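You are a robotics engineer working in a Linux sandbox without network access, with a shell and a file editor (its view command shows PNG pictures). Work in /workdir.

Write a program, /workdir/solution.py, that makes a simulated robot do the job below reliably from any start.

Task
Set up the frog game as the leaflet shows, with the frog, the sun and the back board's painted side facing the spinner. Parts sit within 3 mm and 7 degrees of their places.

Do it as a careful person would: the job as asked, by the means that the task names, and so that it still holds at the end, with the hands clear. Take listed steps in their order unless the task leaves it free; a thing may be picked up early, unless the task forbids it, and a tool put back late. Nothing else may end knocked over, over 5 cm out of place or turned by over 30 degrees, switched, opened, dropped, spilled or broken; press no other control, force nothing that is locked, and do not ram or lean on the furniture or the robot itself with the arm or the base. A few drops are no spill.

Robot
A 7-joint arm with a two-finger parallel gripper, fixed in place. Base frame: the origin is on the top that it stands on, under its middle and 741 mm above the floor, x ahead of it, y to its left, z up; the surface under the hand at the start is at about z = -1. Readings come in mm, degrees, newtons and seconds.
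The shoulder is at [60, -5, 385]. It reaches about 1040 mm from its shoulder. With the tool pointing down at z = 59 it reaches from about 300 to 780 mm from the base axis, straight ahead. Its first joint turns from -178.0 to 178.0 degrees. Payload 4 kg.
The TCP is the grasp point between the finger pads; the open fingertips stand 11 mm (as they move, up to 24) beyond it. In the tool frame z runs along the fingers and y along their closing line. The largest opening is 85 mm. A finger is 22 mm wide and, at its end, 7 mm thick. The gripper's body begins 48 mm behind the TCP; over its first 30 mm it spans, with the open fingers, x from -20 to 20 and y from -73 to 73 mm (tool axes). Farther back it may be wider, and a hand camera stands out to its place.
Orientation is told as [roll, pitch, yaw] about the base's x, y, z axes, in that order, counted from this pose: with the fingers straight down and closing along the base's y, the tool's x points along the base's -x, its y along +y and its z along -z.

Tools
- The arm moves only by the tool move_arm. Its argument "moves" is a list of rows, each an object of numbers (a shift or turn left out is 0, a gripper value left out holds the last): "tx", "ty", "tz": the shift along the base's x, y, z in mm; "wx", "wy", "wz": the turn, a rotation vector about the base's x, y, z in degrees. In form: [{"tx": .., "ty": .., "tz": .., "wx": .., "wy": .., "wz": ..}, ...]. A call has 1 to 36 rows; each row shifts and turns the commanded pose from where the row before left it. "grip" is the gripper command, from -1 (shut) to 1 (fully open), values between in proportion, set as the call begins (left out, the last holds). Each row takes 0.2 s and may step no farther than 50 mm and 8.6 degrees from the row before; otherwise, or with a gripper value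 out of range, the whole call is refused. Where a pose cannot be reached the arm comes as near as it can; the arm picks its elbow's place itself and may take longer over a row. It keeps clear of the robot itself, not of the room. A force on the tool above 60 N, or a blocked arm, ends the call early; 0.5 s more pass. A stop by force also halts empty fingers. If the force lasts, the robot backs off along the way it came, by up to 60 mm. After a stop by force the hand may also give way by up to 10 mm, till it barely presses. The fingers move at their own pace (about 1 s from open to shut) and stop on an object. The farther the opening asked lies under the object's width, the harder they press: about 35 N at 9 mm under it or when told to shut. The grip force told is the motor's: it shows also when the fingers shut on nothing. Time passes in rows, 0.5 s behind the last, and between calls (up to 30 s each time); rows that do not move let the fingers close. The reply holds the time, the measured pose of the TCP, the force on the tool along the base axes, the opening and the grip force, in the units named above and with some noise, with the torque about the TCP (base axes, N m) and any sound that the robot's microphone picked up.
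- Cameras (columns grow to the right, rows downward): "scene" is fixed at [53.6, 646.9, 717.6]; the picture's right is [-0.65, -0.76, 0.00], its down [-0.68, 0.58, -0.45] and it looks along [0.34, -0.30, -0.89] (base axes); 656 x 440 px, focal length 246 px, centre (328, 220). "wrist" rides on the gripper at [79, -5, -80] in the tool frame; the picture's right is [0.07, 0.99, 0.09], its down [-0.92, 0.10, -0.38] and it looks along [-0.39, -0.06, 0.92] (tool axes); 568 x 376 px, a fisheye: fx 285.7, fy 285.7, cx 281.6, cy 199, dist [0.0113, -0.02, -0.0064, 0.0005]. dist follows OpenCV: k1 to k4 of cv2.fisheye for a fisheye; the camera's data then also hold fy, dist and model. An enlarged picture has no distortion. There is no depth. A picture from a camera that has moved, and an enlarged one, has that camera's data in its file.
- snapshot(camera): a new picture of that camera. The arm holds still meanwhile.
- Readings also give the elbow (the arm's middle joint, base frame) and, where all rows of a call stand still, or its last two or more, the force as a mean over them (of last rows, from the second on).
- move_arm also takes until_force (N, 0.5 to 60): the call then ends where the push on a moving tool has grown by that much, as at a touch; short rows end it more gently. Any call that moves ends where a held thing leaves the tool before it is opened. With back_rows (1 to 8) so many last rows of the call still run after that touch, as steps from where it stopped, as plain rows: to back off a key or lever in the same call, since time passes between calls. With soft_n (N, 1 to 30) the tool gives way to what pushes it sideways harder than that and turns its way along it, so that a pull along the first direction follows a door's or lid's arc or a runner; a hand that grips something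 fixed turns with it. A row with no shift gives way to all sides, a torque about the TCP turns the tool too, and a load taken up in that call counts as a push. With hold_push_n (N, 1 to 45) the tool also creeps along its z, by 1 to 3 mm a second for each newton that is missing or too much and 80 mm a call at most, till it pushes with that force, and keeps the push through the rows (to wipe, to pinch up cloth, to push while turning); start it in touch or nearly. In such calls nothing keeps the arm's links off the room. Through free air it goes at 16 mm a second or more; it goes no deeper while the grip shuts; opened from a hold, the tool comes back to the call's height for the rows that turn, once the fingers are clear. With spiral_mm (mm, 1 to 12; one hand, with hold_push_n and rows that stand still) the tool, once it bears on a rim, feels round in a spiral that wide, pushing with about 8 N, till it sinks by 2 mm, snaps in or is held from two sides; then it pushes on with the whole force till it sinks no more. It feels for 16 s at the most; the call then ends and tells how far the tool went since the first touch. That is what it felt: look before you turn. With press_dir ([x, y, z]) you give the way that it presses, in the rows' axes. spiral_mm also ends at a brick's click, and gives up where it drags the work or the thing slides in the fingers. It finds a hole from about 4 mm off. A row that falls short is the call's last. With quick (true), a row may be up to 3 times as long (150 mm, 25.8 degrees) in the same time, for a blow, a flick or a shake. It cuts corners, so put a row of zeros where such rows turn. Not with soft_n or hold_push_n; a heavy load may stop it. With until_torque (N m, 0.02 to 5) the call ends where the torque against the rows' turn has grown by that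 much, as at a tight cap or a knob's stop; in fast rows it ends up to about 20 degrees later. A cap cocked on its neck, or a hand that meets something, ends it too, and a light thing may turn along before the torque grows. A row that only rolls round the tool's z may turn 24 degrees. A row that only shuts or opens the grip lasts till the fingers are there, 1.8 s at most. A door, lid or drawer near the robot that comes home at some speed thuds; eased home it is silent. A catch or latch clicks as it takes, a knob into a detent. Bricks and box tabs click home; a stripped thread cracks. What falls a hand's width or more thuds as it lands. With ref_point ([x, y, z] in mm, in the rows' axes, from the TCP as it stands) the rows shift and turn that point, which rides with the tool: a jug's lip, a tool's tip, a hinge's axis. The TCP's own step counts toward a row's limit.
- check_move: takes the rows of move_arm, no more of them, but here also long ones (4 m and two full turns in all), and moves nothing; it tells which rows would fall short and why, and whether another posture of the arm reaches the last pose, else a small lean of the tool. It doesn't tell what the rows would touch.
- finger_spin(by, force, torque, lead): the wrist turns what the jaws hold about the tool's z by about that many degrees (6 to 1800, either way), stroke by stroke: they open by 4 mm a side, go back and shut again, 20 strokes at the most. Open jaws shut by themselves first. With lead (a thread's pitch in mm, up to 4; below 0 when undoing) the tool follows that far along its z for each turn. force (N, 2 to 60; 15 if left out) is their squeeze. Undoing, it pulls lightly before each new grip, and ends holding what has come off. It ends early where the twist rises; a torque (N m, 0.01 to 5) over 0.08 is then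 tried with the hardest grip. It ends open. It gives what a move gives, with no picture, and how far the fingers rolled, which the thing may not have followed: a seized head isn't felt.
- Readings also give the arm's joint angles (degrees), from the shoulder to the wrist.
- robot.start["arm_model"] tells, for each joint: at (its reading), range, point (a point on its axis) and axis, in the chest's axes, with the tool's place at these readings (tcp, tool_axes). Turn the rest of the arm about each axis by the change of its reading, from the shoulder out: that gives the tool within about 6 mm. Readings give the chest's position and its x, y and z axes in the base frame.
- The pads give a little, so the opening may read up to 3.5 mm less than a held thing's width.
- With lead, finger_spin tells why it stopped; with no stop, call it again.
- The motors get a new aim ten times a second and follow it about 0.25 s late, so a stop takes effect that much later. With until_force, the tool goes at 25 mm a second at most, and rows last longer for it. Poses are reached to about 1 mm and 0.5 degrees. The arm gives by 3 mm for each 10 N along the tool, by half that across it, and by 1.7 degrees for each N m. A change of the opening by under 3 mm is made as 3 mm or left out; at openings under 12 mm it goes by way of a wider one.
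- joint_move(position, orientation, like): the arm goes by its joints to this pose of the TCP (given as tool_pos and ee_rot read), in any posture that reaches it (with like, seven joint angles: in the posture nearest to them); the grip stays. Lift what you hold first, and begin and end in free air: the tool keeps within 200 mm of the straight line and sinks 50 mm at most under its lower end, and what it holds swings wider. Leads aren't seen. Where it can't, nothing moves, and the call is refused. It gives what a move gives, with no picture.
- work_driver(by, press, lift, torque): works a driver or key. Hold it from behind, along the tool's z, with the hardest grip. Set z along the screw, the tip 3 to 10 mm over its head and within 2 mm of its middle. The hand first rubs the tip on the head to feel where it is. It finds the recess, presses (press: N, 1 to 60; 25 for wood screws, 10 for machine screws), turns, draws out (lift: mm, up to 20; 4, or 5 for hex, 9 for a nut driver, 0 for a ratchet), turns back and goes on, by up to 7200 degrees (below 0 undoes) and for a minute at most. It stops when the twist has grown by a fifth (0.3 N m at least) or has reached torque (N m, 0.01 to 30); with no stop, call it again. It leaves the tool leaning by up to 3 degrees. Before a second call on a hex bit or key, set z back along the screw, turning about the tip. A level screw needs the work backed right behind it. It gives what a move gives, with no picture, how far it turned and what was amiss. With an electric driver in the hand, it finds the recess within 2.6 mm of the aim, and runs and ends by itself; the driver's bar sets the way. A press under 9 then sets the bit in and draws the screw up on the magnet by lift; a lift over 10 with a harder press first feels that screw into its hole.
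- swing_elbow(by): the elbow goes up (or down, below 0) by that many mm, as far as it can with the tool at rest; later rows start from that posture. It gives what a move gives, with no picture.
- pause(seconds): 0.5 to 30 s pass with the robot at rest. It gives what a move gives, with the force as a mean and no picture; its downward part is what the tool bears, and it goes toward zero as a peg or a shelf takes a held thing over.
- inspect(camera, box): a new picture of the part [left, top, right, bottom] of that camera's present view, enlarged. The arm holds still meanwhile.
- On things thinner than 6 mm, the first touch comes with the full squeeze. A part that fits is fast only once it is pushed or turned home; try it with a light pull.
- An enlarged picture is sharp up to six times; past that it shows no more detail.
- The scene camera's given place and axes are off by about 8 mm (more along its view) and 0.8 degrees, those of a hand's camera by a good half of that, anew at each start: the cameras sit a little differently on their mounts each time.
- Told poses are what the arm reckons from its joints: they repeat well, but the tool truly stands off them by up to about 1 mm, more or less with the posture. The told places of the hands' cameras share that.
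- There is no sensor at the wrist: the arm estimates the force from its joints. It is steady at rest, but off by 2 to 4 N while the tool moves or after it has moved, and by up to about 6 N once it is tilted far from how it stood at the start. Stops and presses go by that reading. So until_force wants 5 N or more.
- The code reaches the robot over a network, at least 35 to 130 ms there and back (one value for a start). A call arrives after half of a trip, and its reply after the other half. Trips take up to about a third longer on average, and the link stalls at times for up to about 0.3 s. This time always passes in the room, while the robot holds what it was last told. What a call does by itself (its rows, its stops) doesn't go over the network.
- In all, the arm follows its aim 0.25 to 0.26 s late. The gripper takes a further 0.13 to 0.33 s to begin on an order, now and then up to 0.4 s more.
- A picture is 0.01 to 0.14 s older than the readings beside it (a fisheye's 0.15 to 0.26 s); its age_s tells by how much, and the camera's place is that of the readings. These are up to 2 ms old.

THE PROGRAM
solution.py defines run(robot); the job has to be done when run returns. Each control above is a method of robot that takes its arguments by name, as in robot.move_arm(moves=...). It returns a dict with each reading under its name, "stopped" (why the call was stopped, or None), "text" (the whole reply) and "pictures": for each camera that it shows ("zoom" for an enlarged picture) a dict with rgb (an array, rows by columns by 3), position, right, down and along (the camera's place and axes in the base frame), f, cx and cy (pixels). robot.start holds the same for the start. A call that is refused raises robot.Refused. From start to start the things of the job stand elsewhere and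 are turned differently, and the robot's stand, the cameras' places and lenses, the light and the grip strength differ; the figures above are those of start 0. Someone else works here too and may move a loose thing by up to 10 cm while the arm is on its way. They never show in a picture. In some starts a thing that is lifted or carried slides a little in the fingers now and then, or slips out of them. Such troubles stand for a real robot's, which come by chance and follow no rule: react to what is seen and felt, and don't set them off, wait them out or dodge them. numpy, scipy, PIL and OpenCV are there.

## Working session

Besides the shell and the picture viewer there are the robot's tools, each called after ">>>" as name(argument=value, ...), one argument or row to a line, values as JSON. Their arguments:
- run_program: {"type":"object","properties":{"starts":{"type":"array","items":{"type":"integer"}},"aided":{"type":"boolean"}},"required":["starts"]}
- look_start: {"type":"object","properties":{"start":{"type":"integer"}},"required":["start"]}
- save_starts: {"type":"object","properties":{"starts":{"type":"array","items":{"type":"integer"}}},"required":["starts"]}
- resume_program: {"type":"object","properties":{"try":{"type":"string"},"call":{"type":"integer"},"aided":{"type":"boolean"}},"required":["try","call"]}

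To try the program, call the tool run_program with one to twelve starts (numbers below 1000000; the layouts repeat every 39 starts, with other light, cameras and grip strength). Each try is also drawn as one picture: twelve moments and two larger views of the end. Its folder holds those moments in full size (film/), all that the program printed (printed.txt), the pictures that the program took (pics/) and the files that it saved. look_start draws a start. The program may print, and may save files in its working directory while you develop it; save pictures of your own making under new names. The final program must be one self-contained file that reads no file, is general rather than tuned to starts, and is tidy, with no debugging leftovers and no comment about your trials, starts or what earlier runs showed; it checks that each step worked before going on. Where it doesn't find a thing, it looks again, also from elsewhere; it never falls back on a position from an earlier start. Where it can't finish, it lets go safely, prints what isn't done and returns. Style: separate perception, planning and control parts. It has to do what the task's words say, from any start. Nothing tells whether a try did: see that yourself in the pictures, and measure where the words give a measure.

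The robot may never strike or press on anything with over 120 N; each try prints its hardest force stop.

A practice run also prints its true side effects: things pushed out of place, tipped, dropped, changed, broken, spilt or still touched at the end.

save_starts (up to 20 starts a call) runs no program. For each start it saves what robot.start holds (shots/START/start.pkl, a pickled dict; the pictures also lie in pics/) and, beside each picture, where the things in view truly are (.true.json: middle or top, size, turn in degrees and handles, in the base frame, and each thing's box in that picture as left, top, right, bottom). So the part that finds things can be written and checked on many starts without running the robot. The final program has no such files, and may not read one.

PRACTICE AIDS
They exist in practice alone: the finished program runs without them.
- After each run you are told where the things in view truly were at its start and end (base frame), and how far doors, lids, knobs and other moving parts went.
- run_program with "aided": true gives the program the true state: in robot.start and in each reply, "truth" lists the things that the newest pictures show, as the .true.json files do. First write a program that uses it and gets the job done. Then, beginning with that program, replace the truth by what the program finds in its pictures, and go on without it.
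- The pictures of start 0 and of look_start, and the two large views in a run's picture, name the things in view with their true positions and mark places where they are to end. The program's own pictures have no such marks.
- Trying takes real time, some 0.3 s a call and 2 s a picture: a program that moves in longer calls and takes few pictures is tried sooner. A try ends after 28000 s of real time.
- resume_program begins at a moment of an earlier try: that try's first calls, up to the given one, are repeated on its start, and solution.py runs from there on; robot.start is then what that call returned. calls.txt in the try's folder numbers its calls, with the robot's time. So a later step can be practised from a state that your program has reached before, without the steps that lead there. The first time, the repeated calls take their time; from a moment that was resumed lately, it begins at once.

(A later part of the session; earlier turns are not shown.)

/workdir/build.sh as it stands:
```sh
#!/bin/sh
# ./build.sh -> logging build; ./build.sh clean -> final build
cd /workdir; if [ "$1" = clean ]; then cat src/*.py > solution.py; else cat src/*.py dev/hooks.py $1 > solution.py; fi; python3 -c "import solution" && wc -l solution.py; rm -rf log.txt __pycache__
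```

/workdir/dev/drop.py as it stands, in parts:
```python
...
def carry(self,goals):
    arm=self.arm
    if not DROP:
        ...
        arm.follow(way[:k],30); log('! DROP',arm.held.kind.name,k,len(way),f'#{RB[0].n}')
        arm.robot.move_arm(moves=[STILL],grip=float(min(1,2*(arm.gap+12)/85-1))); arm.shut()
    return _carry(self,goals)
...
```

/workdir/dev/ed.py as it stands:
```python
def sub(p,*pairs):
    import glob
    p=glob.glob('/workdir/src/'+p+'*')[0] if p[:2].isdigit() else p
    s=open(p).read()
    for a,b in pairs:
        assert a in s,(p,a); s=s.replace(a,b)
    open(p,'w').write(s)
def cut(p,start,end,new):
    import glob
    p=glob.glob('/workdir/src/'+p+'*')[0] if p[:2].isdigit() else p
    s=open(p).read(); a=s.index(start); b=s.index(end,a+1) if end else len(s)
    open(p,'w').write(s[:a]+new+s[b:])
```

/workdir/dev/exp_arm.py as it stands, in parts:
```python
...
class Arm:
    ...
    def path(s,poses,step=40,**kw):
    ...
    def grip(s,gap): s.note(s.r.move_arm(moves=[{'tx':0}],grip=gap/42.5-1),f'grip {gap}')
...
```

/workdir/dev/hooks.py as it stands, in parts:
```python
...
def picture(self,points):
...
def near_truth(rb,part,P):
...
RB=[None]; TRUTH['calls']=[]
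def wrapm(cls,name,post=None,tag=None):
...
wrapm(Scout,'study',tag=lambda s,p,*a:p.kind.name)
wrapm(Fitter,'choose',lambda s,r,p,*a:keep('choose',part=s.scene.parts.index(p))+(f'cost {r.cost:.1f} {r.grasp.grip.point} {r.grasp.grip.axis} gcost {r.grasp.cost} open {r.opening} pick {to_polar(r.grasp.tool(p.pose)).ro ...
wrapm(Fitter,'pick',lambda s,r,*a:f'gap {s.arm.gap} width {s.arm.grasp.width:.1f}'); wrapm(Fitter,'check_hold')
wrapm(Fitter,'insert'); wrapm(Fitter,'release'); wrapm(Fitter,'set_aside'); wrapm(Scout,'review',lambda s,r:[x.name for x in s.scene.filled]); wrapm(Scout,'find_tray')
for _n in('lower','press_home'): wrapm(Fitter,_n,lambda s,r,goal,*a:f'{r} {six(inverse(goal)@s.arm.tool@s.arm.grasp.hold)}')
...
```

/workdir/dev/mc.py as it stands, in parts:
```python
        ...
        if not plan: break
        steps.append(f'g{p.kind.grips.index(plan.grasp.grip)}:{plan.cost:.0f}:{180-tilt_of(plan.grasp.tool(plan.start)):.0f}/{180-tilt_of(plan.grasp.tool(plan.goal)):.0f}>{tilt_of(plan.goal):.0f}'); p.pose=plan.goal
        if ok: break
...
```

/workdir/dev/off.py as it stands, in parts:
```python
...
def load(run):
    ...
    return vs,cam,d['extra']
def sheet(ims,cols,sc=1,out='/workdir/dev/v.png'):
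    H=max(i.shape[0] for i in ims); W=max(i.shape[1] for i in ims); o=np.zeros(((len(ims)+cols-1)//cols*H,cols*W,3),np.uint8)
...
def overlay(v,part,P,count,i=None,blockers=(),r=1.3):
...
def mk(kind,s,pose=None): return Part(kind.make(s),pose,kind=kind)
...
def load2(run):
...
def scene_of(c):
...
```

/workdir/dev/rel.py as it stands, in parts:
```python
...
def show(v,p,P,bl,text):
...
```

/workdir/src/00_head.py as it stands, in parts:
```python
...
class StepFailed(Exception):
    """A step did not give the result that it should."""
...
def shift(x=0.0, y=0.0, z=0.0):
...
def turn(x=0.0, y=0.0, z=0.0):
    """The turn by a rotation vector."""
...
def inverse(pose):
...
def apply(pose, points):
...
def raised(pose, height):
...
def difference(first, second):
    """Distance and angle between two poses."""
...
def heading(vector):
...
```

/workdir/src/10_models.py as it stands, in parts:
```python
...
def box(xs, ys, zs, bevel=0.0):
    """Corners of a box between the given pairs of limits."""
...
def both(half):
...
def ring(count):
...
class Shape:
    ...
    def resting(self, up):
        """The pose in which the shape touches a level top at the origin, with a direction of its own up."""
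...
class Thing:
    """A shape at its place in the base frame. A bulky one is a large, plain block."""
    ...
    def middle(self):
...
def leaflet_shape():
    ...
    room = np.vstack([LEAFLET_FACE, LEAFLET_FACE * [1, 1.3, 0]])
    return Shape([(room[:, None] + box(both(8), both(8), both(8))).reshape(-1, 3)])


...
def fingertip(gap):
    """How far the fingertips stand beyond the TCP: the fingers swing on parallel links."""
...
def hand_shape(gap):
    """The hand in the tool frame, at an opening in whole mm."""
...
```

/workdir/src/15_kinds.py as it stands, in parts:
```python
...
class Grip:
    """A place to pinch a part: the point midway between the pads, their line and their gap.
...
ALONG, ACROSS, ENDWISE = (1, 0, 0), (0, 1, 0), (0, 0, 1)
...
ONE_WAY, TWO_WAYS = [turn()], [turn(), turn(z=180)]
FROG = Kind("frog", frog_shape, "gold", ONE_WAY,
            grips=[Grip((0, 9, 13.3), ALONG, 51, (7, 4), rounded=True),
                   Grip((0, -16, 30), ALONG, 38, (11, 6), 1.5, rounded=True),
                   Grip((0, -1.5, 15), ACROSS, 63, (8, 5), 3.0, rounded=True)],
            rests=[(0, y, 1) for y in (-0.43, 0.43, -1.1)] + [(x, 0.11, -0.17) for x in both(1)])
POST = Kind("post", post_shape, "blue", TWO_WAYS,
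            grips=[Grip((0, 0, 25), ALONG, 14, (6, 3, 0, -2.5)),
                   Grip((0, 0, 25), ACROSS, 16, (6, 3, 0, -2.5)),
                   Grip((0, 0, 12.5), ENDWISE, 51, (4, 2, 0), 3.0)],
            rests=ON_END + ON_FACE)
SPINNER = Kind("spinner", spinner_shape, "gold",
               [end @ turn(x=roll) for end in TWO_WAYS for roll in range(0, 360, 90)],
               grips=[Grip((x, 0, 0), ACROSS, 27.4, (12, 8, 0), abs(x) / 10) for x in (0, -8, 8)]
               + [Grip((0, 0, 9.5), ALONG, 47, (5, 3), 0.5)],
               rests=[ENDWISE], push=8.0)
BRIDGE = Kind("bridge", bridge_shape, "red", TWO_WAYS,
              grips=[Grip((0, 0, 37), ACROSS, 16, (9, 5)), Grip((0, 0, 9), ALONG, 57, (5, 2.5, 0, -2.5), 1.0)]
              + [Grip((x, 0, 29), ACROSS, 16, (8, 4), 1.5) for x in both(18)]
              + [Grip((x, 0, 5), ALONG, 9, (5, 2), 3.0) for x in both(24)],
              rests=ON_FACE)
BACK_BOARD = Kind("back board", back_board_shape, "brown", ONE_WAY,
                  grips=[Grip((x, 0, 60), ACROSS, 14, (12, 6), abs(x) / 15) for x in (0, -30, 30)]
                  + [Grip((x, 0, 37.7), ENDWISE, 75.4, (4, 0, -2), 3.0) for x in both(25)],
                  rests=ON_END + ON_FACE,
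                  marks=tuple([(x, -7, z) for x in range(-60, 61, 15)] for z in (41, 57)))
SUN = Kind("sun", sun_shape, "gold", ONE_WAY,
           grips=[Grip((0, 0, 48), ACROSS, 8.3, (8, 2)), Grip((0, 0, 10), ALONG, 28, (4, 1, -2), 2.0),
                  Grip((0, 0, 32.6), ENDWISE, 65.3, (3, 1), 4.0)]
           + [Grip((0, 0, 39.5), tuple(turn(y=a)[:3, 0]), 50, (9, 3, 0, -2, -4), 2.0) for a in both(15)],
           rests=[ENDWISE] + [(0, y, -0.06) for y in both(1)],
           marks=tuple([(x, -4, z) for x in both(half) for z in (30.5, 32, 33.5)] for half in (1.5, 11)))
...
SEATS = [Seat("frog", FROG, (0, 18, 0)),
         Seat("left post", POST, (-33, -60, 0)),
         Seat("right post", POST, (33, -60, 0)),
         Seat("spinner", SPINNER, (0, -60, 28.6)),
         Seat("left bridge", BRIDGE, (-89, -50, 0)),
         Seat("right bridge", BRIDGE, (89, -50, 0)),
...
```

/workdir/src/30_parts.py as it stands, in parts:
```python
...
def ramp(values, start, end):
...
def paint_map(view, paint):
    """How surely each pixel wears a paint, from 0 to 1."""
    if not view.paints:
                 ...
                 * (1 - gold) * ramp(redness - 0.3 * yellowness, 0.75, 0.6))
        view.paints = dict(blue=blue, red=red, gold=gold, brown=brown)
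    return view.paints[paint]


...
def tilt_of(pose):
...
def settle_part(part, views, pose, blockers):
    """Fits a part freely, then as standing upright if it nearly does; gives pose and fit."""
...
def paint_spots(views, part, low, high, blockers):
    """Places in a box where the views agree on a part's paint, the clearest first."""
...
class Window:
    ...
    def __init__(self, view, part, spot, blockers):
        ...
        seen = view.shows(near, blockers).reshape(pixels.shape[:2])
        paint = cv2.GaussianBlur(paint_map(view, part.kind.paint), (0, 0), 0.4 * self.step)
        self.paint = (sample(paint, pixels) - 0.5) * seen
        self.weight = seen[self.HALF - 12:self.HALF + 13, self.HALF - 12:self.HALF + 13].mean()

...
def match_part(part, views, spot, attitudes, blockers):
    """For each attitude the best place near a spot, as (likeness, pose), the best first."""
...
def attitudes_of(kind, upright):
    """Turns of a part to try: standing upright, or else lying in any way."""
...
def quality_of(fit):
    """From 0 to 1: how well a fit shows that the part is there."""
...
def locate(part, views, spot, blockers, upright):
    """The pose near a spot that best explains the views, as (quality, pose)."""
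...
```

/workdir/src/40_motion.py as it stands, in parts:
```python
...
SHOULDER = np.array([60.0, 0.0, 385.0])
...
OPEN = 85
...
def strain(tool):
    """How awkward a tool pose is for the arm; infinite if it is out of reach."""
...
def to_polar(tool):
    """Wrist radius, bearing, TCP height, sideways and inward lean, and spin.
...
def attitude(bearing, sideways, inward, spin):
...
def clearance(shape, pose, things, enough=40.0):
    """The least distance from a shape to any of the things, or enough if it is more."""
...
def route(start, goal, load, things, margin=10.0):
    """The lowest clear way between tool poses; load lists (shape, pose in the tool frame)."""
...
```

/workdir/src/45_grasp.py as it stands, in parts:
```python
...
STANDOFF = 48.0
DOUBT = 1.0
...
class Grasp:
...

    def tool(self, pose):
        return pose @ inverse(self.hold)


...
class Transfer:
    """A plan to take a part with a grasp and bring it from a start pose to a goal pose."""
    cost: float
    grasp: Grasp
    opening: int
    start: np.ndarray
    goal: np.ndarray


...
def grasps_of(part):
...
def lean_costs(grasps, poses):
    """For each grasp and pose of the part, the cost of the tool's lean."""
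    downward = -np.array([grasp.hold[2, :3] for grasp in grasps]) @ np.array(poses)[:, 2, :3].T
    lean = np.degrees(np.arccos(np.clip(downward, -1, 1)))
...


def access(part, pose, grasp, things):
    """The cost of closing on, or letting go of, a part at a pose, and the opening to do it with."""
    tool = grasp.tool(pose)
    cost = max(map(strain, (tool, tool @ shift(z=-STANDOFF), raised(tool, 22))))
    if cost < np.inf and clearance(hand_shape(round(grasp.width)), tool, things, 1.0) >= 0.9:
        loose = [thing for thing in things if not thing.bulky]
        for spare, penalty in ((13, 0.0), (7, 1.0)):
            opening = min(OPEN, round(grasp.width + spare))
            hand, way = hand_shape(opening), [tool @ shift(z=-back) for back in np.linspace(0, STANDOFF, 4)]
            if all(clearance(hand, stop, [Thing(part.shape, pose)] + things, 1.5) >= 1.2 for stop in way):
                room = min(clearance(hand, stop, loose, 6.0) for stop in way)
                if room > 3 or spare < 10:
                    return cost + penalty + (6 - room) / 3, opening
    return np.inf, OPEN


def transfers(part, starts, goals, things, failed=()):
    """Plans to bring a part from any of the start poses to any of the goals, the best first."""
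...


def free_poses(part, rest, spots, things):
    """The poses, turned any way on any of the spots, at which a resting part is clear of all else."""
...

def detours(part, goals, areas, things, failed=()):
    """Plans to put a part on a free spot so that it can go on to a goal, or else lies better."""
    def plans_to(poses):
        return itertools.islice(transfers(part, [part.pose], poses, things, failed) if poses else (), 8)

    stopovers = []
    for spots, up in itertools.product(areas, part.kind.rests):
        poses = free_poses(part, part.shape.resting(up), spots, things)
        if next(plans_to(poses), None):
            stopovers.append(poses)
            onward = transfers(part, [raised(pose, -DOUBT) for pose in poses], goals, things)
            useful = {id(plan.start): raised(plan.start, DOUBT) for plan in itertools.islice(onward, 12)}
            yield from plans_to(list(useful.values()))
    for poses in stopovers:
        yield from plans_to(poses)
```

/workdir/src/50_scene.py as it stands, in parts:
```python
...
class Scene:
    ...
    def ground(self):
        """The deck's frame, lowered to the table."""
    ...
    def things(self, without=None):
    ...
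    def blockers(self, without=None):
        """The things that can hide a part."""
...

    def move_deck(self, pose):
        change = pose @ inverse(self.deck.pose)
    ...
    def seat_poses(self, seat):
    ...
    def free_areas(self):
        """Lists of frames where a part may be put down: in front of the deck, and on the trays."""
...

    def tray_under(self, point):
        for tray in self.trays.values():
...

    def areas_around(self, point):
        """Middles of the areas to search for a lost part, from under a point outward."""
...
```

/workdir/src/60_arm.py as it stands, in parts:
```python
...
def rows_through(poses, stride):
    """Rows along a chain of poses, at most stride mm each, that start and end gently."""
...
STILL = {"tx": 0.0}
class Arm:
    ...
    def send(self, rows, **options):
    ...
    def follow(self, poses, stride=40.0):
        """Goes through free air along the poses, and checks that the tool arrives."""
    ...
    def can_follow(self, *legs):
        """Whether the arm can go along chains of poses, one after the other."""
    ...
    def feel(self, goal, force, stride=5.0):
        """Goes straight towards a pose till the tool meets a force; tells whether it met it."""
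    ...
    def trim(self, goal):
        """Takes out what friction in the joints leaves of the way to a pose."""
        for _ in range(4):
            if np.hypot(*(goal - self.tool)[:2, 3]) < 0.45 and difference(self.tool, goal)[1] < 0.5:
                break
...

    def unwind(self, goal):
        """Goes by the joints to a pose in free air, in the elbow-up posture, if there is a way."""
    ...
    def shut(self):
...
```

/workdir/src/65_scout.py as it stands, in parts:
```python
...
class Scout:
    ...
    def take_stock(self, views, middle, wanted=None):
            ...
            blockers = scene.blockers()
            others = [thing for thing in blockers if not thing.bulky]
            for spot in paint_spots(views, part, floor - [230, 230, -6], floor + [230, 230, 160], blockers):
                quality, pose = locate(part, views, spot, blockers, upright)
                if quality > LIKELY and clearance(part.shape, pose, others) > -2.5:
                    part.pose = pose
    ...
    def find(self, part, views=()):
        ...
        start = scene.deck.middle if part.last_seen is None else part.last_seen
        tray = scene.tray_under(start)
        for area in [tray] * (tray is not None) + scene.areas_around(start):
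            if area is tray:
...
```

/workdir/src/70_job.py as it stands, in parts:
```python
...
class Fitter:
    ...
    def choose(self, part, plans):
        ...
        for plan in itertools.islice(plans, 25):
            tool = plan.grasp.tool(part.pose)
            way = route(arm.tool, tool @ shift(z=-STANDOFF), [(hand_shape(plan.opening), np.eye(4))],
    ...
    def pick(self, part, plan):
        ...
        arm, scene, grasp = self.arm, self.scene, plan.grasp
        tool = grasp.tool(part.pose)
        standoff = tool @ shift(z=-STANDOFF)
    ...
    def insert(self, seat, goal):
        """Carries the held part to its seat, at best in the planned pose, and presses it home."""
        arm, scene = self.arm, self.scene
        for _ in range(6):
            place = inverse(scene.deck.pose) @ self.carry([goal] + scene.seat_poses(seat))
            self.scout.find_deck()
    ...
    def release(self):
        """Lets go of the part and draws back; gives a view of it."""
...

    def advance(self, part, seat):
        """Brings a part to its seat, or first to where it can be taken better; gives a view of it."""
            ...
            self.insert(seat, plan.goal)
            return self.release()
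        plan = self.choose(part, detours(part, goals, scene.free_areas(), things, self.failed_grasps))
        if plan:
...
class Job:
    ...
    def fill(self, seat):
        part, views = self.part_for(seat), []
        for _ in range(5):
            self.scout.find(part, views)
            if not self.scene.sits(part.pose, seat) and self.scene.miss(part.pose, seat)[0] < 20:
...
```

```bash
cd /workdir; python3 - <<'E'
import sys,re; sys.path.insert(0,'/workdir/dev')
from ed import *
sub('10',("room[:, None] + box(both(8), both(8), both(8))","room[:, None] + box(both(5), (-2, 8), (0, 3))"))
sub('30',("gold=gold, brown=brown)","gold=gold, flag=np.maximum(brown, blue))"))
sub('15',('back_board_shape, "brown"','back_board_shape, "flag"'),
("""                  + [Grip((x, 0, 37.7), ENDWISE""","""                  + [Grip((x, 0, 15), ACROSS, 14, (12, 4, -2), 2.0) for x in (0, -30, 30)]
                  + [Grip((x, 0, 30), ACROSS, 14, (22, 10), 4.0) for x in both(95)]
                  + [Grip((x, 0, 37.7), ENDWISE"""),
("rests=[(0, y, 1) for y in (-0.43, 0.43, -1.1)] + [(x, 0.11, -0.17) for x in both(1)])",
 "rests=[(0, y, 1) for y in (-0.43, 0.43, -1.1)] + [(x, 0.11, -0.17) for x in both(1)]\n            + [(x, -1, 0.2) for x in both(0.6)] + [(0, -0.64, -0.77)])"))
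cut('45','def access','def transfers','''def access(part, pose, grasp, things):
    """The cost of closing on, or letting go of, a part at a pose, and the opening to do it with."""
    tool, closed, placed = grasp.tool(pose), hand_shape(round(grasp.width)), Thing(part.shape, pose)
    cost = max(map(strain, (tool, tool @ shift(z=-STANDOFF), raised(tool, 22))))
    if cost < np.inf and clearance(closed, tool, things, 1) > 0.9 and clearance(closed, tool, [placed], 0) > -1.5:
        loose = [thing for thing in things if not thing.bulky]
        for spare, penalty in ((13, 0.0), (7, 1.0)):
            opening = min(OPEN, round(grasp.width + spare))
            hand, way = hand_shape(opening), [tool @ shift(z=-back) for back in np.linspace(0, STANDOFF, 4)]
            if all(clearance(hand, stop, [placed] + things, 1.5) >= 1.2 for stop in way):
                room = min(clearance(hand, stop, loose, 6.0) for stop in way)
                if room > 3 or spare < 10:
                    return cost + penalty + (6 - room) / 3, opening
    return np.inf, OPEN


''')
cut('45','def detours',None,'''def detours(part, goals, areas, things, failed=()):
    """Plans to put a part on a free spot so that it can go on, in one step or more, to a goal."""
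    for spots, up in itertools.product(areas, part.kind.rests):
        poses = [raised(pose, -DOUBT) for pose in free_poses(part, part.shape.resting(up), spots, things)]
        onward = itertools.islice(transfers(part, poses, goals, things), 40)
        useful = list({id(plan.start): raised(plan.start, DOUBT) for plan in onward}.values())
        yield from itertools.islice(transfers(part, [part.pose], useful, things, failed), 8)
        goals = goals + useful


def drags(part, support, lengths, things):
    """Ways to draw a hemmed-in part into the open with a fingertip on it, as (tool pose, shift)."""
    skin = apply(part.pose, part.shape.skin)
    spread = np.hypot(*(skin - part.middle)[:, :2].T)
    near = skin[np.hypot(*(skin - skin[spread.argmin()])[:, :2].T) < 7]
    touch = np.r_[near[:, :2].mean(axis=0), near[:, 2].max()]
    tools = [shift(*touch) @ attitude(heading(touch - SHOULDER), *angles) @ shift(z=-fingertip(0))
             for angles in itertools.product((0, -18, 18), (0, -18, 18), range(-150, 151, 30))]
    tools.sort(key=lambda tool: strain(tool) - tilt_of(tool) / 20)
    others = [thing for thing in things if thing is not support]
    tight = clearance(part.shape, raised(part.pose, 2), others, 0) - 1
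    for length, way in itertools.product(lengths, ring(16)):
        steps = [shift(*way * far) for far in np.linspace(0, length, length // 10 + 1)]
        ends = [step @ part.pose for step in steps[-2:]]
        if (all(clearance(part.shape, raised(step @ part.pose, 2), others, 0) > tight for step in steps)
                and all(next(transfers(part, [end], [end], things), None) for end in ends)):
            for tool in tools:
                if all(strain(stop) < np.inf and clearance(hand_shape(0), stop, things, 2) > 1
                       for stop in [tool @ shift(z=-STANDOFF)] + [step @ tool for step in steps]):
                    yield tool, steps[-1]
                    break


''')
cut('50','    def tray_under','    def areas_around','''    def support_of(self, point):
        """The deck, tray or table under a point."""
        for thing in [self.deck, *self.trays.values()]:
            if np.all(np.abs(apply(inverse(thing.pose), point))[:2] < thing.shape.bounds[0, 1, :2]):
                return thing
        return self.table

''')
sub('65',("""        tray = scene.tray_under(start)
        for area in [tray] * (tray is not None) + scene.areas_around(start):""","""        tray = scene.support_of(start)
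        for area in [tray] * (tray in scene.trays.values()) + scene.areas_around(start):"""))
sub('70',('''    def advance(self''','''    def drag(self, part):
        """Draws a part that the fingers cannot get around into the open; gives a view of it."""
        arm, scene = self.arm, self.scene
        support = scene.support_of(part.middle)
        lengths = (40, 70, 110, 160) if support is scene.table else (25, 40)
        arm.shut()
        for tool, step in itertools.islice(drags(part, support, lengths, scene.things(part)), 10):
            way = route(arm.tool, tool @ shift(z=-STANDOFF), arm.load(), scene.things())
            if arm.can_follow(way, [tool], [step @ tool]):
                arm.follow(way)
                arm.feel(tool @ shift(z=8), 6, 3)
                arm.wipe(step @ arm.tool)
                part.pose = step @ part.pose
                arm.follow([arm.tool @ shift(z=-STANDOFF)], 15)
                return arm.picture(part.surroundings)
        raise StepFailed("the hand cannot take it as it lies")

    def advance(self'''),
('''            return self.release()
        raise StepFailed("the hand cannot take it as it lies")''','''            return self.release()
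        return self.drag(part)'''),
("for _ in range(6):\n            place","for _ in range(4):\n            place"),
("for _ in range(5):\n            self.scout.find","for _ in range(7):\n            self.scout.find"))
sub('60',('''    def unwind(self''','''    def wipe(self, goal):
        """Goes to a pose while pressing down lightly."""
        self.send([STILL] * 3 + rows_through([self.tool, goal], 5), hold_push_n=7, press_dir=[0, 0, -1])

    def unwind(self'''))
sub('dev/hooks.py',("wrapm(Fitter,'insert');","wrapm(Fitter,'insert'); wrapm(Fitter,'drag',lambda s,r,p:near_truth(RB[0],p,p.pose));"),("{r.grasp.grip.point} {r.grasp.grip.axis}","g{p.kind.grips.index(r.grasp.grip)} {p.kind.name} tilt {tilt_of(p.pose):.0f}>{tilt_of(r.goal):.0f}"))
E
cd dev; cat > t18.py <<'E'
from off import *
for a in sys.argv[1:]:
    run,*n=a.split(':'); V,C=load2(run); c=[c for c in C if c['kind']=='choose' and (not n or c['n']<=int(n[0]))][-1]; sc=scene_of(c); p=sc.parts[c['part']]
    seat=[s for s in SEATS if s not in sc.filled][0]; goals,things=sc.seat_poses(seat),sc.things(p); t=time.time(); out=[]
    for k in range(6):
        plan=next(transfers(p,[p.pose],goals,things),None); ok=plan is not None
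        plan=plan or next(detours(p,goals,sc.free_areas(),things),None)
        if plan:
            out.append(f'g{p.kind.grips.index(plan.grasp.grip)}:{plan.cost:.0f}:{180-tilt_of(plan.grasp.tool(plan.start)):.0f}/{180-tilt_of(plan.grasp.tool(plan.goal)):.0f}>{tilt_of(plan.goal):.0f}'); p.pose=plan.goal
        else:
            s=sc.support_of(p.middle); d=next(drags(p,s,(40,70,110,160) if s is sc.table else (25,40),things),None)
            if not d: break
            out.append(f'drag {(sc.ground[:3,:3].T@d[1][:3,3]).round()} lean {180-tilt_of(d[0]):.0f}'); p.pose=d[1]@p.pose
        out[-1]+=f'({time.time()-t:.0f}s)'; t=time.time()
        if ok: break
    print(run,p.kind.name,ok,*out)
E
export OMP_NUM_THREADS=1 OPENBLAS_NUM_THREADS=1; python3 t18.py 017_start91 017_start5 017_start7 017_start9 017_start10 016_start91 & python3 - <<'E'
from off import *
V,C=load2('017_start1')
for c in [c for c in C if c['kind']=='stock' and len(c['scene']['filled'])==6][:3]:
    sc=scene_of(c); p=sc.parts[6]; vs=[V[k] for k in c['views']]; floor=np.r_[c['middle'][:2],sc.ground[2,3]]; p.pose=None; bl=sc.blockers()
    print([(s.round(),round(locate(p,vs,s,bl,False)[0],2)) for s in paint_spots(vs,p,floor-[230,230,-6],floor+[230,230,160],bl)[:4]])
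E
wait
```

```text
[(array([ 500., -168.,   40.]), np.float64(0.46)), (array([ 563., -119.,   40.]), np.float64(0.5)), (array([ 423., -182.,    5.]), np.float64(0.45)), (array([570., 126.,  68.]), np.float64(0.24))]
[(array([ 501., -165.,   47.]), np.float64(0.57)), (array([ 564., -116.,   47.]), np.float64(0.77)), (array([ 438., -214.,    5.]), np.float64(0.32)), (array([480., -32., 159.]), 0.0)]
[(array([ 506., -164.,   40.]), np.float64(0.5)), (array([ 576., -115.,   19.]), np.float64(0.53)), (array([ 429., -178.,   33.]), np.float64(0.45)), (array([443.,  25.,  68.]), np.float64(0.16))]
017_start91 frog True g1:16:41/74>23(1s) g0:1:8/15>0(0s)
017_start5 frog False
017_start7 sun True g1:15:61/57>93(14s) g4:12:33/61>0(0s)
017_start9 sun True g2:6:3/3>93(27s) g4:11:41/54>0(2s) g0:0:0/0>0(0s)
017_start10 back board True g0:13:41/75>90(3s) g0:8:38/52>0(0s)
016_start91 post False
```

```bash
cd /workdir; python3 - <<'E'
import sys,re; sys.path.insert(0,'/workdir/dev')
from ed import *
cut('45','def access','def transfers','''def access(part, pose, grasp, things):
    """The cost of closing on, or letting go of, a part at a pose, and the opening to do it with."""
    tool, width, placed = grasp.tool(pose), round(grasp.width), Thing(part.shape, pose)
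    cost = tool_strain(tool)
    if (cost < np.inf and clearance(hand_shape(width), tool, things, 1) > 0.9
            and clearance(hand_shape(width + 4), tool, [placed], 1.5) >= 1.2):
        loose = [thing for thing in things if not thing.bulky]
        for spare, penalty in ((13, 0.0), (7, 1.0)):
            opening = min(OPEN, width + spare)
            hand, way = hand_shape(opening), [tool @ shift(z=-back) for back in np.linspace(0, STANDOFF, 4)]
            if all(clearance(hand, stop, [placed] + things, 1.5) >= 1.2 for stop in way):
                room = min(clearance(hand, stop, loose, 6.0) for stop in way)
                if room > 3 or spare < 10:
                    return cost + penalty + (6 - room) / 3, opening
    return np.inf, OPEN


'''.replace("tool_strain(tool)","max(map(strain, (tool, tool @ shift(z=-STANDOFF), raised(tool, 22))))"))
E
cd dev; python3 - <<'E'
from off import *
for k in (FROG,POST,SPINNER,BRIDGE,BACK_BOARD,SUN):
  for s in (.92,1.08):
    p=mk(k,s,np.eye(4)); o=collections.defaultdict(list)
    for g in grasps_of(p): o[k.grips.index(g.grip)].append(clearance(hand_shape(round(g.width)+4),g.tool(p.pose),[p],1.5)>=1.2)
    print(k.name,s,{i:round(float(np.mean(v)),2) for i,v in o.items()})
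V,C=load2('017_start1'); cs=[c for c in C if c['kind']=='stock' and len(c['scene']['filled'])==6]
sc=scene_of(cs[1]); p=sc.parts[6]; p.pose=None; bl=sc.blockers(); q,P=locate(p,[V[k] for k in cs[1]['views']],np.array([564,-116,47.]),bl,False)
vs=[V[k] for k in cs[0]['views']]; P2,f=settle_part(p,vs,P,bl); print(q,quality_of(f),f.coverage,apply(P2,p.shape.middle))
M=match_part(p,vs,np.array([500,-168,40.]),attitudes_of(p.kind,False),bl); print([round(float(m[0]),2) for m in M[:5]])
print([(i,round(float(l),2),np.round(min((difference(m@s,P2) for s in TWO_WAYS),key=lambda d:d[1]))) for i,(l,m) in enumerate(M) if min(difference(m@s,P2)[1] for s in TWO_WAYS)<22][:5])
ims=[overlay(v,p,P2,4,None,bl) for v in vs]+[overlay(v,p,M[0][1],4,np.dstack([np.uint8(paint_map(v,'flag')*255)]*3),bl) for v in vs]; sheet(ims,3,.7)
E
```

```text
frog 0.92 {0: 1.0, 1: 0.58, 2: 0.21}
frog 1.08 {0: 1.0, 1: 0.61, 2: 0.29}
post 0.92 {0: 1.0, 1: 1.0, 2: 1.0}
post 1.08 {0: 1.0, 1: 1.0, 2: 1.0}
spinner 0.92 {0: 1.0, 1: 1.0, 2: 1.0, 3: 0.23}
spinner 1.08 {0: 1.0, 1: 1.0, 2: 1.0, 3: 0.25}
bridge 0.92 {0: 1.0, 1: 1.0, 2: 1.0, 3: 1.0, 4: 0.54, 5: 0.52}
bridge 1.08 {0: 1.0, 1: 1.0, 2: 1.0, 3: 1.0, 4: 0.6, 5: 0.6}
back board 0.92 {0: 0.51, 1: 0.5, 2: 0.5, 3: 0.57, 4: 0.66, 5: 0.66, 6: 0.65, 7: 0.65, 8: 0.5, 9: 0.5}
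back board 1.08 {0: 0.35, 1: 0.38, 2: 0.38, 3: 0.34, 4: 0.37, 5: 0.37, 6: 0.62, 7: 0.62, 8: 0.52, 9: 0.53}
sun 0.92 {0: 0.73, 1: 0.6, 2: 1.0, 3: 1.0, 4: 1.0}
sun 1.08 {0: 0.71, 1: 0.69, 2: 1.0, 3: 1.0, 4: 1.0}
0.7716493929469935 0.7808219178082192 2.6536984949420184 [ 510.27 -140.27   31.64]
[0.53, 0.52, 0.51, 0.51, 0.5]
[(25, 0.42, array([5., 7.])), (33, 0.41, array([ 8., 17.])), (60, 0.37, array([24., 21.])), (71, 0.36, array([14., 18.])), (92, 0.35, array([ 8., 18.]))]
```

View /workdir/dev/v.png

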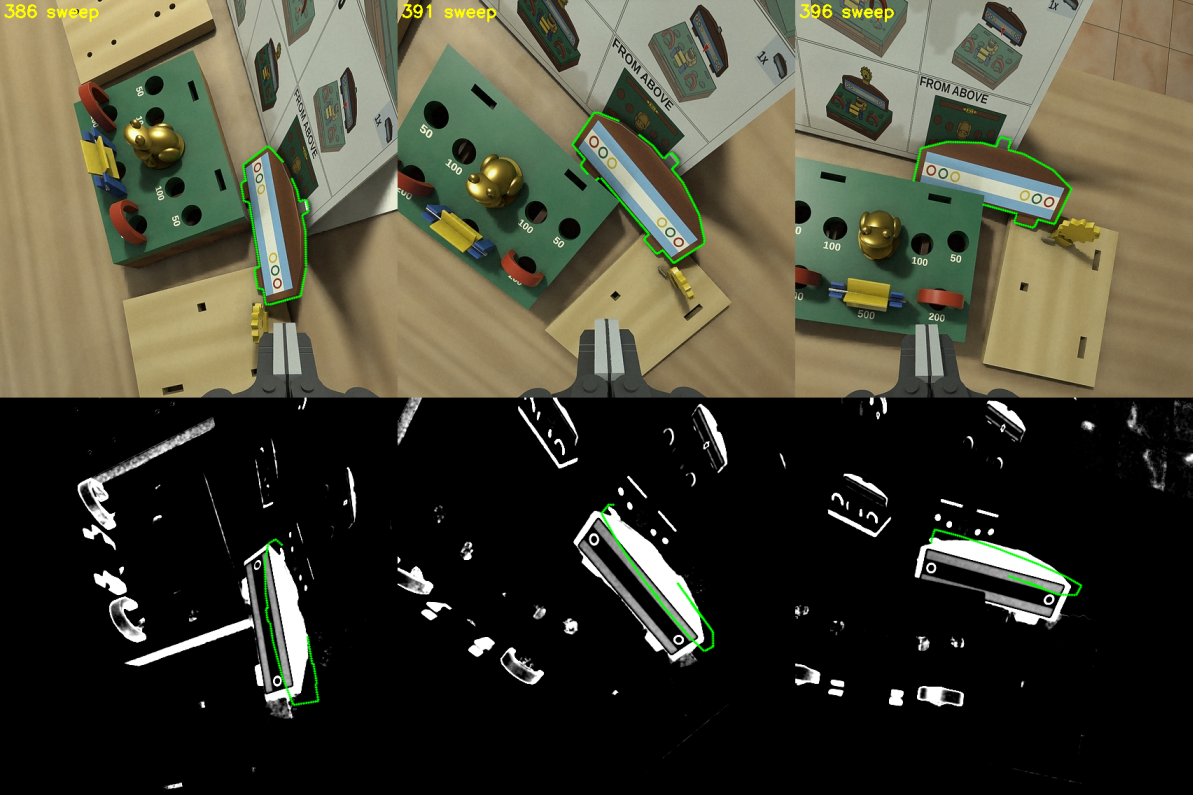

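```bash
cd /workdir; python3 - <<'E'
import sys,re; sys.path.insert(0,'/workdir/dev')
from ed import *
sub('30',("flag=np.maximum(brown, blue))","flag=np.maximum(brown, ramp(blue, 0, 0.4)))"),
("""        paint = cv2.GaussianBlur(paint_map(view, part.kind.paint), (0, 0), 0.4 * self.step)
""","""        paint = paint_map(view, part.kind.paint)
        if part.kind is BACK_BOARD:  # fill in the flag's white stripe
            paint = cv2.morphologyEx(paint, cv2.MORPH_CLOSE, np.ones((round(2 * self.step) * 2 + 1,) * 2))
        paint = cv2.GaussianBlur(paint, (0, 0), 0.4 * self.step)
"""))
sub('15',("Grip((0, -1.5, 15), ACROSS, 63,","Grip((0, -0.3, 15), ACROSS, 65,"))
E
cd dev; export OMP_NUM_THREADS=1 OPENBLAS_NUM_THREADS=1; cat t14.py; python3 - <<'E' &
from off import *
V,C=load2('017_start1')
for c in [c for c in C if c['kind']=='stock' and len(c['scene']['filled'])==6][:3]:
    sc=scene_of(c); p=sc.parts[6]; vs=[V[k] for k in c['views']]; floor=np.r_[c['middle'][:2],sc.ground[2,3]]; p.pose=None; bl=sc.blockers()
    print([(s.round(),round(locate(p,vs,s,bl,False)[0],2)) for s in paint_spots(vs,p,floor-[230,230,-6],floor+[230,230,160],bl)[:3]])
E
python3 - <<'E'
from off import *
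for run in('016_start91','017_start5'):
    V,C=load2(run); c=[c for c in C if c['kind']=='choose'][-1]; sc=scene_of(c); p=sc.parts[c['part']]; th=sc.things(p)
    L=inverse(sc.ground)@p.pose; print(run,apply(L,p.shape.middle).round(),'z',L[:3,2],'x',L[:3,0],'base',p.middle.round(),'clear',[round(clearance(p.shape,p.pose,[t]),1) for t in th])
    for gi,gr in enumerate(p.kind.grips):
        G=[g for g in grasps_of(p) if g.grip is gr and tilt_of(g.tool(p.pose))>100]
        print(gi,len(G),sum(strain(g.tool(p.pose))<np.inf for g in G),sorted({round(180-tilt_of(g.tool(p.pose))) for g in G if access(p,p.pose,g,th)[0]<np.inf}))
E
wait
```

```text
# stock-taking and relocation regression on recorded runs
from off import *
from multiprocessing import Pool
KN={'spinner post':'post','brass frog':'frog','painted back board':'back board','sun face':'sun'}
def err(p,P,views):
    T=[t for v in views for t in (v.truth or []) if KN.get(t['name'],t['name'])==p.kind.name]
    c=apply(P,(p.shape.corners.min(0)+p.shape.corners.max(0))/2)
    return min([np.linalg.norm(c-t['centre']) for t in T] or [-1])
def one(run):
    V,C=load2(run); S=[c for c in C if c['kind']=='stock'][:2]; sc=scene_of(S[0])
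    for p in sc.parts: p.pose=None
    s=Scout(None,sc); vs=[]
    for c in S: vs+=[V[n] for n in c['views']]; s.take_stock(vs[-3:],c['middle'])
    out=run+' stock '+' '.join(f'{p.kind.name[:3]} '+('NONE' if p.pose is None else f'{err(p,p.pose,vs):.1f}/{quality_of(settle_part(p,vs,p.pose,sc.blockers(p))[1]):.2f}') for p in sc.parts)+'\n     q/err'
    for c in C:
        if c['kind']=='relocate':
            sc=scene_of(c); p=sc.parts[c['part']]; vs=[V[n] for n in c['views']]; q,P=relocate(p,vs,sc.blockers(p)); e=err(p,P,vs[-1:])
            if q<.88 or e>1.8: out+=f' #{c["n"]} {p.kind.name[:3]} {q:.2f}/{e:.1f}'
    return out
cv2.setNumThreads(1)
runs=[os.path.basename(r) for a in sys.argv[1:] for r in sorted(glob.glob(f'/workdir/runs/{a}'))]
for o in Pool(min(8,len(runs))).imap(one,runs): print(o,flush=True)
016_start91 [-132.   49.    8.] z [-0.16  0.99 -0.  ] x [0.99 0.16 0.  ] base [613. 296.   1.] clear [np.float64(0.2), 40.0, np.float64(2.1), 40.0, 40.0, 40.0, 40.0, 40.0, 40.0, 40.0, 40.0, 40.0, 40.0]
0 168 112 []
1 0 0 []
2 126 66 []
017_start5 [-194.   50.   30.] z [-0.08 -0.69 -0.72] x [-0.93  0.31 -0.2 ] base [654. 403.  28.] clear [np.float64(15.5), 40.0, 40.0, 40.0, 40.0, np.float64(0.5), 40.0, 40.0, 40.0, 40.0, 40.0, 40.0, 40.0]
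0 84 0 []
1 84 0 []
2 84 26 []
[(array([ 500., -161.,   47.]), np.float64(0.64)), (array([ 570., -119.,   19.]), np.float64(0.58)), (array([ 423., -182.,    5.]), np.float64(0.6))]
[(array([ 501., -165.,   40.]), np.float64(0.8)), (array([ 564., -116.,   40.]), np.float64(0.79)), (array([ 431., -200.,    5.]), np.float64(0.59))]
[(array([ 499., -164.,   47.]), np.float64(0.53)), (array([ 569., -122.,   19.]), np.float64(0.84)), (array([ 422., -178.,   33.]), np.float64(0.69))]
```

```bash
cd /workdir/dev; export OMP_NUM_THREADS=1 OPENBLAS_NUM_THREADS=1; python3 - <<'E'
from off import *
for run in('016_start91','017_start5'):
    V,C=load2(run); c=[c for c in C if c['kind']=='choose'][-1]; sc=scene_of(c); part=sc.parts[c['part']]; things=sc.things(part)
    skin = apply(part.pose, part.shape.skin)
    spread = np.hypot(*(skin - part.middle)[:, :2].T)
    near = skin[np.hypot(*(skin - skin[spread.argmin()])[:, :2].T) < 7]
    touch = np.r_[near[:, :2].mean(axis=0), near[:, 2].max()]; print(touch,part.middle)
    tools = [shift(*touch) @ attitude(heading(touch - SHOULDER), *angles) @ shift(z=-fingertip(0)) for angles in itertools.product((0, -18, 18), (0, -18, 18), range(-150, 151, 30))]
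    print(sorted([round(float(clearance(hand_shape(0),t,things)),1) for t in tools if strain(t)<np.inf])[-8:])
    for w in ring(8):
        end=shift(*w*40)@part.pose; pl=next(transfers(part,[end],[end],things),None); print((sc.ground[:2,:2].T@w).round(1),pl and round(pl.cost,1),end='; ')
    print()
E
```

```text
[613.15 293.79   8.38] [612.78 295.93   0.94]
[-2.8, -2.8, -2.8, -2.8, -2.3, -1.3, -1.3, -0.7]
[-0.5  0.8] 2.0; [-1.   0.2] 3.0; [-0.8 -0.5] 0.5; [-0.2 -1. ] 4.1; [ 0.5 -0.8] None; [ 1.  -0.2] None; [0.8 0.5] None; [0.2 1. ] None; 
[652.47 403.13  65.91] [653.63 402.54  28.44]
[40.0, 40.0, 40.0, 40.0, 40.0, 40.0, 40.0, 40.0]
[-0.5  0.8] None; [-1.   0.2] None; [-0.8 -0.5] None; [-0.2 -1. ] None; [ 0.5 -0.8] None; [ 1.  -0.2] None; [0.8 0.5] None; [0.2 1. ] None; 
```

```bash
cd /workdir; python3 - <<'E'
import sys,re; sys.path.insert(0,'/workdir/dev')
from ed import *
sub('45',('''    def tool(self, pose):
        return pose @ inverse(self.hold)
''','''    def tool(self, pose, skew=0):
        """The tool's pose for one of the part; with a skew, it leans towards one of its fingers."""
        tool = pose @ inverse(self.hold)
        return tool @ shift(*self.point) @ turn(x=skew) @ shift(*-self.point) if skew else tool
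'''),
('''    opening: int
    start''','''    opening: int
    skew: float
    start'''))
cut('45','def access','def free_poses','''def access(part, pose, grasp, things, skew=0):
    """The cost of closing on, or letting go of, a part at a pose, and the opening to do it with."""
    tool, width, placed = grasp.tool(pose, skew), round(grasp.width), Thing(part.shape, pose)
    cost = max(map(strain, (tool, tool @ shift(z=-STANDOFF), raised(tool, 22))))
    if (cost < np.inf and clearance(hand_shape(width), tool, things, 1) > 0.9
            and clearance(hand_shape(width + 4), grasp.tool(pose), [placed], 1.5) >= 1.2):
        loose = [thing for thing in things if not thing.bulky]
        for spare, penalty in ((13, 0.0), (7, 1.0)):
            opening = min(OPEN, width + spare)
            hand, way = hand_shape(opening), [tool @ shift(z=-back) for back in np.linspace(0, STANDOFF, 4)]
            if all(clearance(hand, stop, [placed] + things, 1.5) >= 1.2 for stop in way):
                room = min(clearance(hand, stop, loose, 6.0) for stop in way)
                if room > 3 or spare < 10:
                    return cost + penalty + (6 - room) / 3 + abs(skew) / 3, opening
    return np.inf, OPEN


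def transfers(part, starts, goals, things, failed=()):
    """Plans to bring a part from any of the start poses to any of the goals, the best first.

    A part that lies loose may be taken askew, since the closing fingers set it square.
    """
    grasps, poses = grasps_of(part), starts + goals

    @functools.lru_cache(maxsize=None)
    def reach(g, end):
        loose = poses[end] is part.pose and tilt_of(part.pose) > 10
        for skew in (0, -15, 15) if loose else (0,):
            cost, opening = access(part, poses[end], grasps[g], things, skew)
            if cost < np.inf:
                break
        return cost, opening, skew

    costs = np.array([grasp.cost + sum(1.5 for other in failed if difference(other.hold, grasp.hold)[1] < 12)
                      for grasp in grasps])
    costs = costs[:, None, None] + lean_costs(grasps, starts)[..., None] + lean_costs(grasps, goals)[:, None]
    ready = []
    for index in np.argsort(costs, axis=None)[:np.isfinite(costs).sum()]:
        g, start, goal = np.unravel_index(index, costs.shape)
        cost = costs[g, start, goal]
        while ready and ready[0][0] <= cost:
            yield heapq.heappop(ready)[2]
        ends = [start, len(starts) + goal][::1 if len(starts) <= len(goals) else -1]
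        if all(reach(g, end)[0] < np.inf for end in ends):
            cost += sum(reach(g, end)[0] for end in ends)
            cost += np.ptp([to_polar(grasps[g].tool(poses[end]))[5] for end in ends]) / 400
            plan = Transfer(cost, grasps[g], *reach(g, start)[1:], starts[start], goals[goal])
            heapq.heappush(ready, (cost, index, plan))
    yield from (plan for *_, plan in sorted(ready))


''')
sub('45',("np.array(poses)[:, 2, :3].T","np.reshape(poses, (-1, 4, 4))[:, 2, :3].T"),
("itertools.product((0, -18, 18), (0, -18, 18), range(-150, 151, 30))","itertools.product(*[range(-30, 31, 15)] * 2, range(-150, 151, 30))"),
("            for tool in tools:\n","            for tool in shift(*way * 3) @ tools:\n"))
sub('70',("tool = plan.grasp.tool(part.pose)","tool = plan.grasp.tool(part.pose, plan.skew)"),("tool = grasp.tool(part.pose)","tool = grasp.tool(part.pose, plan.skew)"))
sub('dev/hooks.py',("open {r.opening}","open {r.opening} skew {r.skew}"))
E
cd dev; export OMP_NUM_THREADS=1 OPENBLAS_NUM_THREADS=1; python3 t18.py 017_start91 017_start5 017_start7 & python3 t18.py 017_start9 017_start10 016_start91; wait; sed -n '/DROP frog/,/> fill spinner/p' ../runs/017_start6/log.txt | grep -E '^(! |= (choose|relocate|take_stock|press_home F)|> fill)' | sed 's/  */ /g' | cut -c1-140 | head -30
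```

```text
017_start91 frog True g1:16:41/74>23(2s) g0:1:8/15>0(0s)
017_start5 frog True g0:12:48/42>48(4s) g0:3:33/15>0(0s)
017_start7 sun True g1:13:43/34>93(16s) g1:12:33/60>0(0s)
017_start9 sun True g2:6:3/3>93(28s) g4:11:41/54>0(2s) g0:0:0/0>0(0s)
017_start10 back board True g0:13:41/75>90(5s) g0:8:38/52>0(0s)
016_start91 post True drag [-21.  34.  -0.] lean 30(20s) g0:2:8/7>90(14s) g0:10:30/60>0(0s)
! DROP frog 5 14 #85
! insert failed #87: it slipped out of the fingers
! fill failed #87: it slipped out of the fingers
> fill frog #91 t=146.4
= take_stock []
= relocate 0.1s q=0.93 frog c=[713.5 1.1 27.6] yaw=100.4 tilt=22.9 | err [-0.5 1.1 0.6] yaw 102.0 tilt 23
= choose cost 2.2 (0, 9, 13.3) (1, 0, 0) gcost 0.5 open 63 pick [645. -0. 37. 0. -0. 11.] put [444. 7. 81. -21. -9. 113.]
= relocate 0.1s q=0.95 frog c=[559.8 -46.9 70.1] yaw=-149.2 tilt=0.0 | err [-0.2 1.1 1.1] yaw -149.0 tilt 0
> fill left post #144 t=212.9
= relocate 3.8s q=0.66 post c=[ 364.2 -121. 29.7] yaw=113.2 tilt=1.6 | err [1.2 2. 3.7] yaw -67.0 tilt 0
= relocate 5.3s q=0.53 post c=[ 361.6 -124.2 24.7] yaw=43.4 tilt=1.5 | err [-1.4 -1.2 -1.3] yaw -67.0 tilt 0
= relocate 6.9s q=0.40 post c=[392.7 -96.5 91.2] yaw=-88.0 tilt=27.1 | err [29.7 26.5 65.2] yaw -67.0 tilt 0
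= take_stock ['post']
= take_stock ['post']
= take_stock ['post']
= take_stock ['post']
= take_stock ['post']
= take_stock []
= relocate 0.2s q=0.05 post c=[709.7 115.9 142.6] yaw=-109.5 tilt=114.4 | err [-145.3 31.9 116.6] yaw -60.0 tilt 0
= take_stock ['post']
= take_stock ['post']
= take_stock []
= relocate 3.9s q=0.60 post c=[ 366.6 -126.7 33.9] yaw=117.0 tilt=2.8 | err [ 3.6 -3.7 7.9] yaw -67.0 tilt 0
= relocate 5.4s q=0.45 post c=[ 366.6 -126.8 34. ] yaw=116.8 tilt=2.7 | err [ 3.6 -3.8 8. ] yaw -67.0 tilt 0
= take_stock []
= relocate 3.9s q=0.97 post c=[ 362.5 -117.7 32.9] yaw=110.8 tilt=2.2 | err [-0.5 5.3 6.9] yaw -67.0 tilt 0
= relocate 5.0s q=0.59 post c=[ 362.5 -121.2 27.9] yaw=112.2 tilt=0.6 | err [-0.5 1.8 1.9] yaw -67.0 tilt 0
= relocate 7.3s q=0.54 post c=[363. -75.6 97.9] yaw=176.5 tilt=155.4 | err [-0. 47.4 71.9] yaw -67.0 tilt 0
= relocate 7.1s q=0.39 post c=[ 411.2 -124.8 110.1] yaw=-0.6 tilt=157.1 | err [48.2 -1.8 84.1] yaw -67.0 tilt 0
= take_stock []
```

```bash
cd /workdir/dev; python3 - <<'E'
from rel import *
V,C=load2('017_start6'); cs=[c for c in C if c['kind']=='relocate' and c['n']>144]; print([(c['n'],round(c['q'],2)) for c in cs[:16]])
ims=[]
for c in (cs[0],cs[4]):
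    sc=scene_of(c); p=sc.parts[c['part']]; vs=[V[n] for n in c['views']]
    ims+=[show(v,p,c['pose'],sc.blockers(p),f'{v.n}') for v in vs]+[np.dstack([np.uint8(paint_map(v,'blue')*255)]*3) for v in vs]
    print([apply(q.pose,q.shape.middle).round() for q in sc.parts if q.pose is not None])
sheet(ims,4,.65)
E
```

```text
[(152, np.float64(0.66)), (156, np.float64(0.53)), (160, np.float64(0.4)), (256, np.float64(0.05)), (302, np.float64(0.6)), (306, np.float64(0.45)), (328, np.float64(0.97)), (332, np.float64(0.59)), (336, np.float64(0.54)), (340, np.float64(0.39)), (363, np.float64(0.97)), (392, np.float64(1.0)), (400, np.float64(0.97)), (423, np.float64(1.0)), (431, np.float64(0.95)), (484, np.float64(0.84))]
[array([560., -47.,  76.]), array([ 363., -123.,   31.]), array([ 363., -123.,   32.]), array([300., -88.,  28.]), array([706., 147.,  34.]), array([783., 190.,  34.]), array([ 268., -174.,   51.]), array([ 360., -189.,   46.])]
[array([558., -46.,  76.]), array([ 363., -123.,   31.]), array([ 362., -123.,   32.]), array([300., -88.,  28.]), array([706., 147.,  34.]), array([783., 190.,  34.]), array([ 268., -174.,   51.]), array([ 360., -189.,   46.])]
```

View /workdir/dev/v.png

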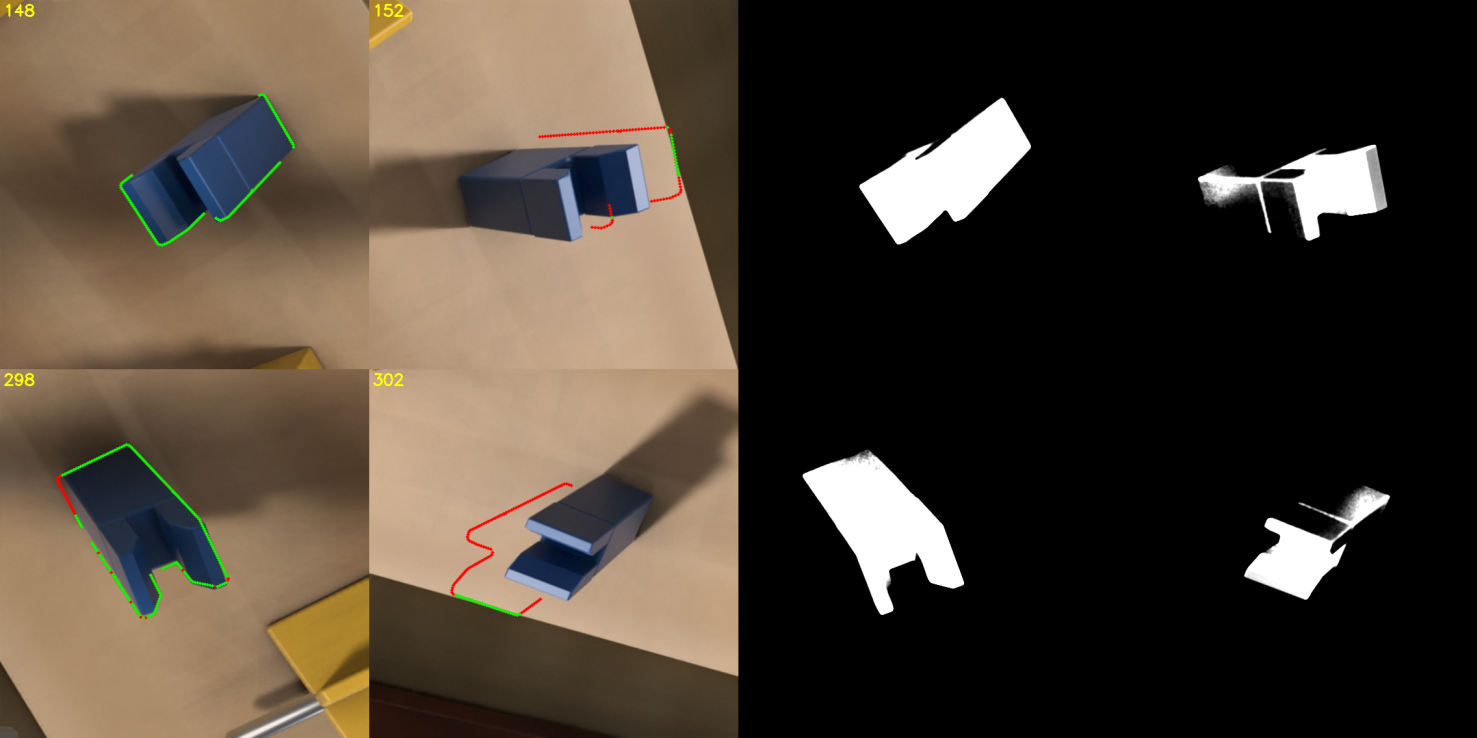

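```bash
cd /workdir; python3 - <<'E'
import sys,re; sys.path.insert(0,'/workdir/dev')
from ed import *
sub('65',("""            others = [thing for thing in blockers if not thing.bulky]
""",""),("clearance(part.shape, pose, others) > -2.5:","not scene.occupied(Thing(part.shape, pose)):"))
sub('50',("    def move_deck(",'''    def occupied(self, thing):
        """Whether a known part is already where a thing seems to be."""
        return any(np.linalg.norm(part.middle - thing.middle) < 8 or clearance(thing.shape, thing.pose, [part]) < -2.5
                   for part in self.parts if part.pose is not None)

    def move_deck('''))
sub('dev/drop.py',("arm.robot.move_arm(moves=[STILL],grip=float(min(1,2*(arm.gap+12)/85-1))); arm.shut()","arm.robot.move_arm(moves=[STILL],grip=float(min(1,2*(arm.gap+12)/85-1))); arm.robot.move_arm(moves=[dict(tz=15.)]*2); arm.shut()"),("SEED=0","SEED=1"))
E
./build.sh dev/drop.py; rm -rf runs/00* runs/010* runs/013*; df -h . | tail -1
```

```text
2229 solution.py
/dev/vda        252G  2.8G   79G   4% /
```

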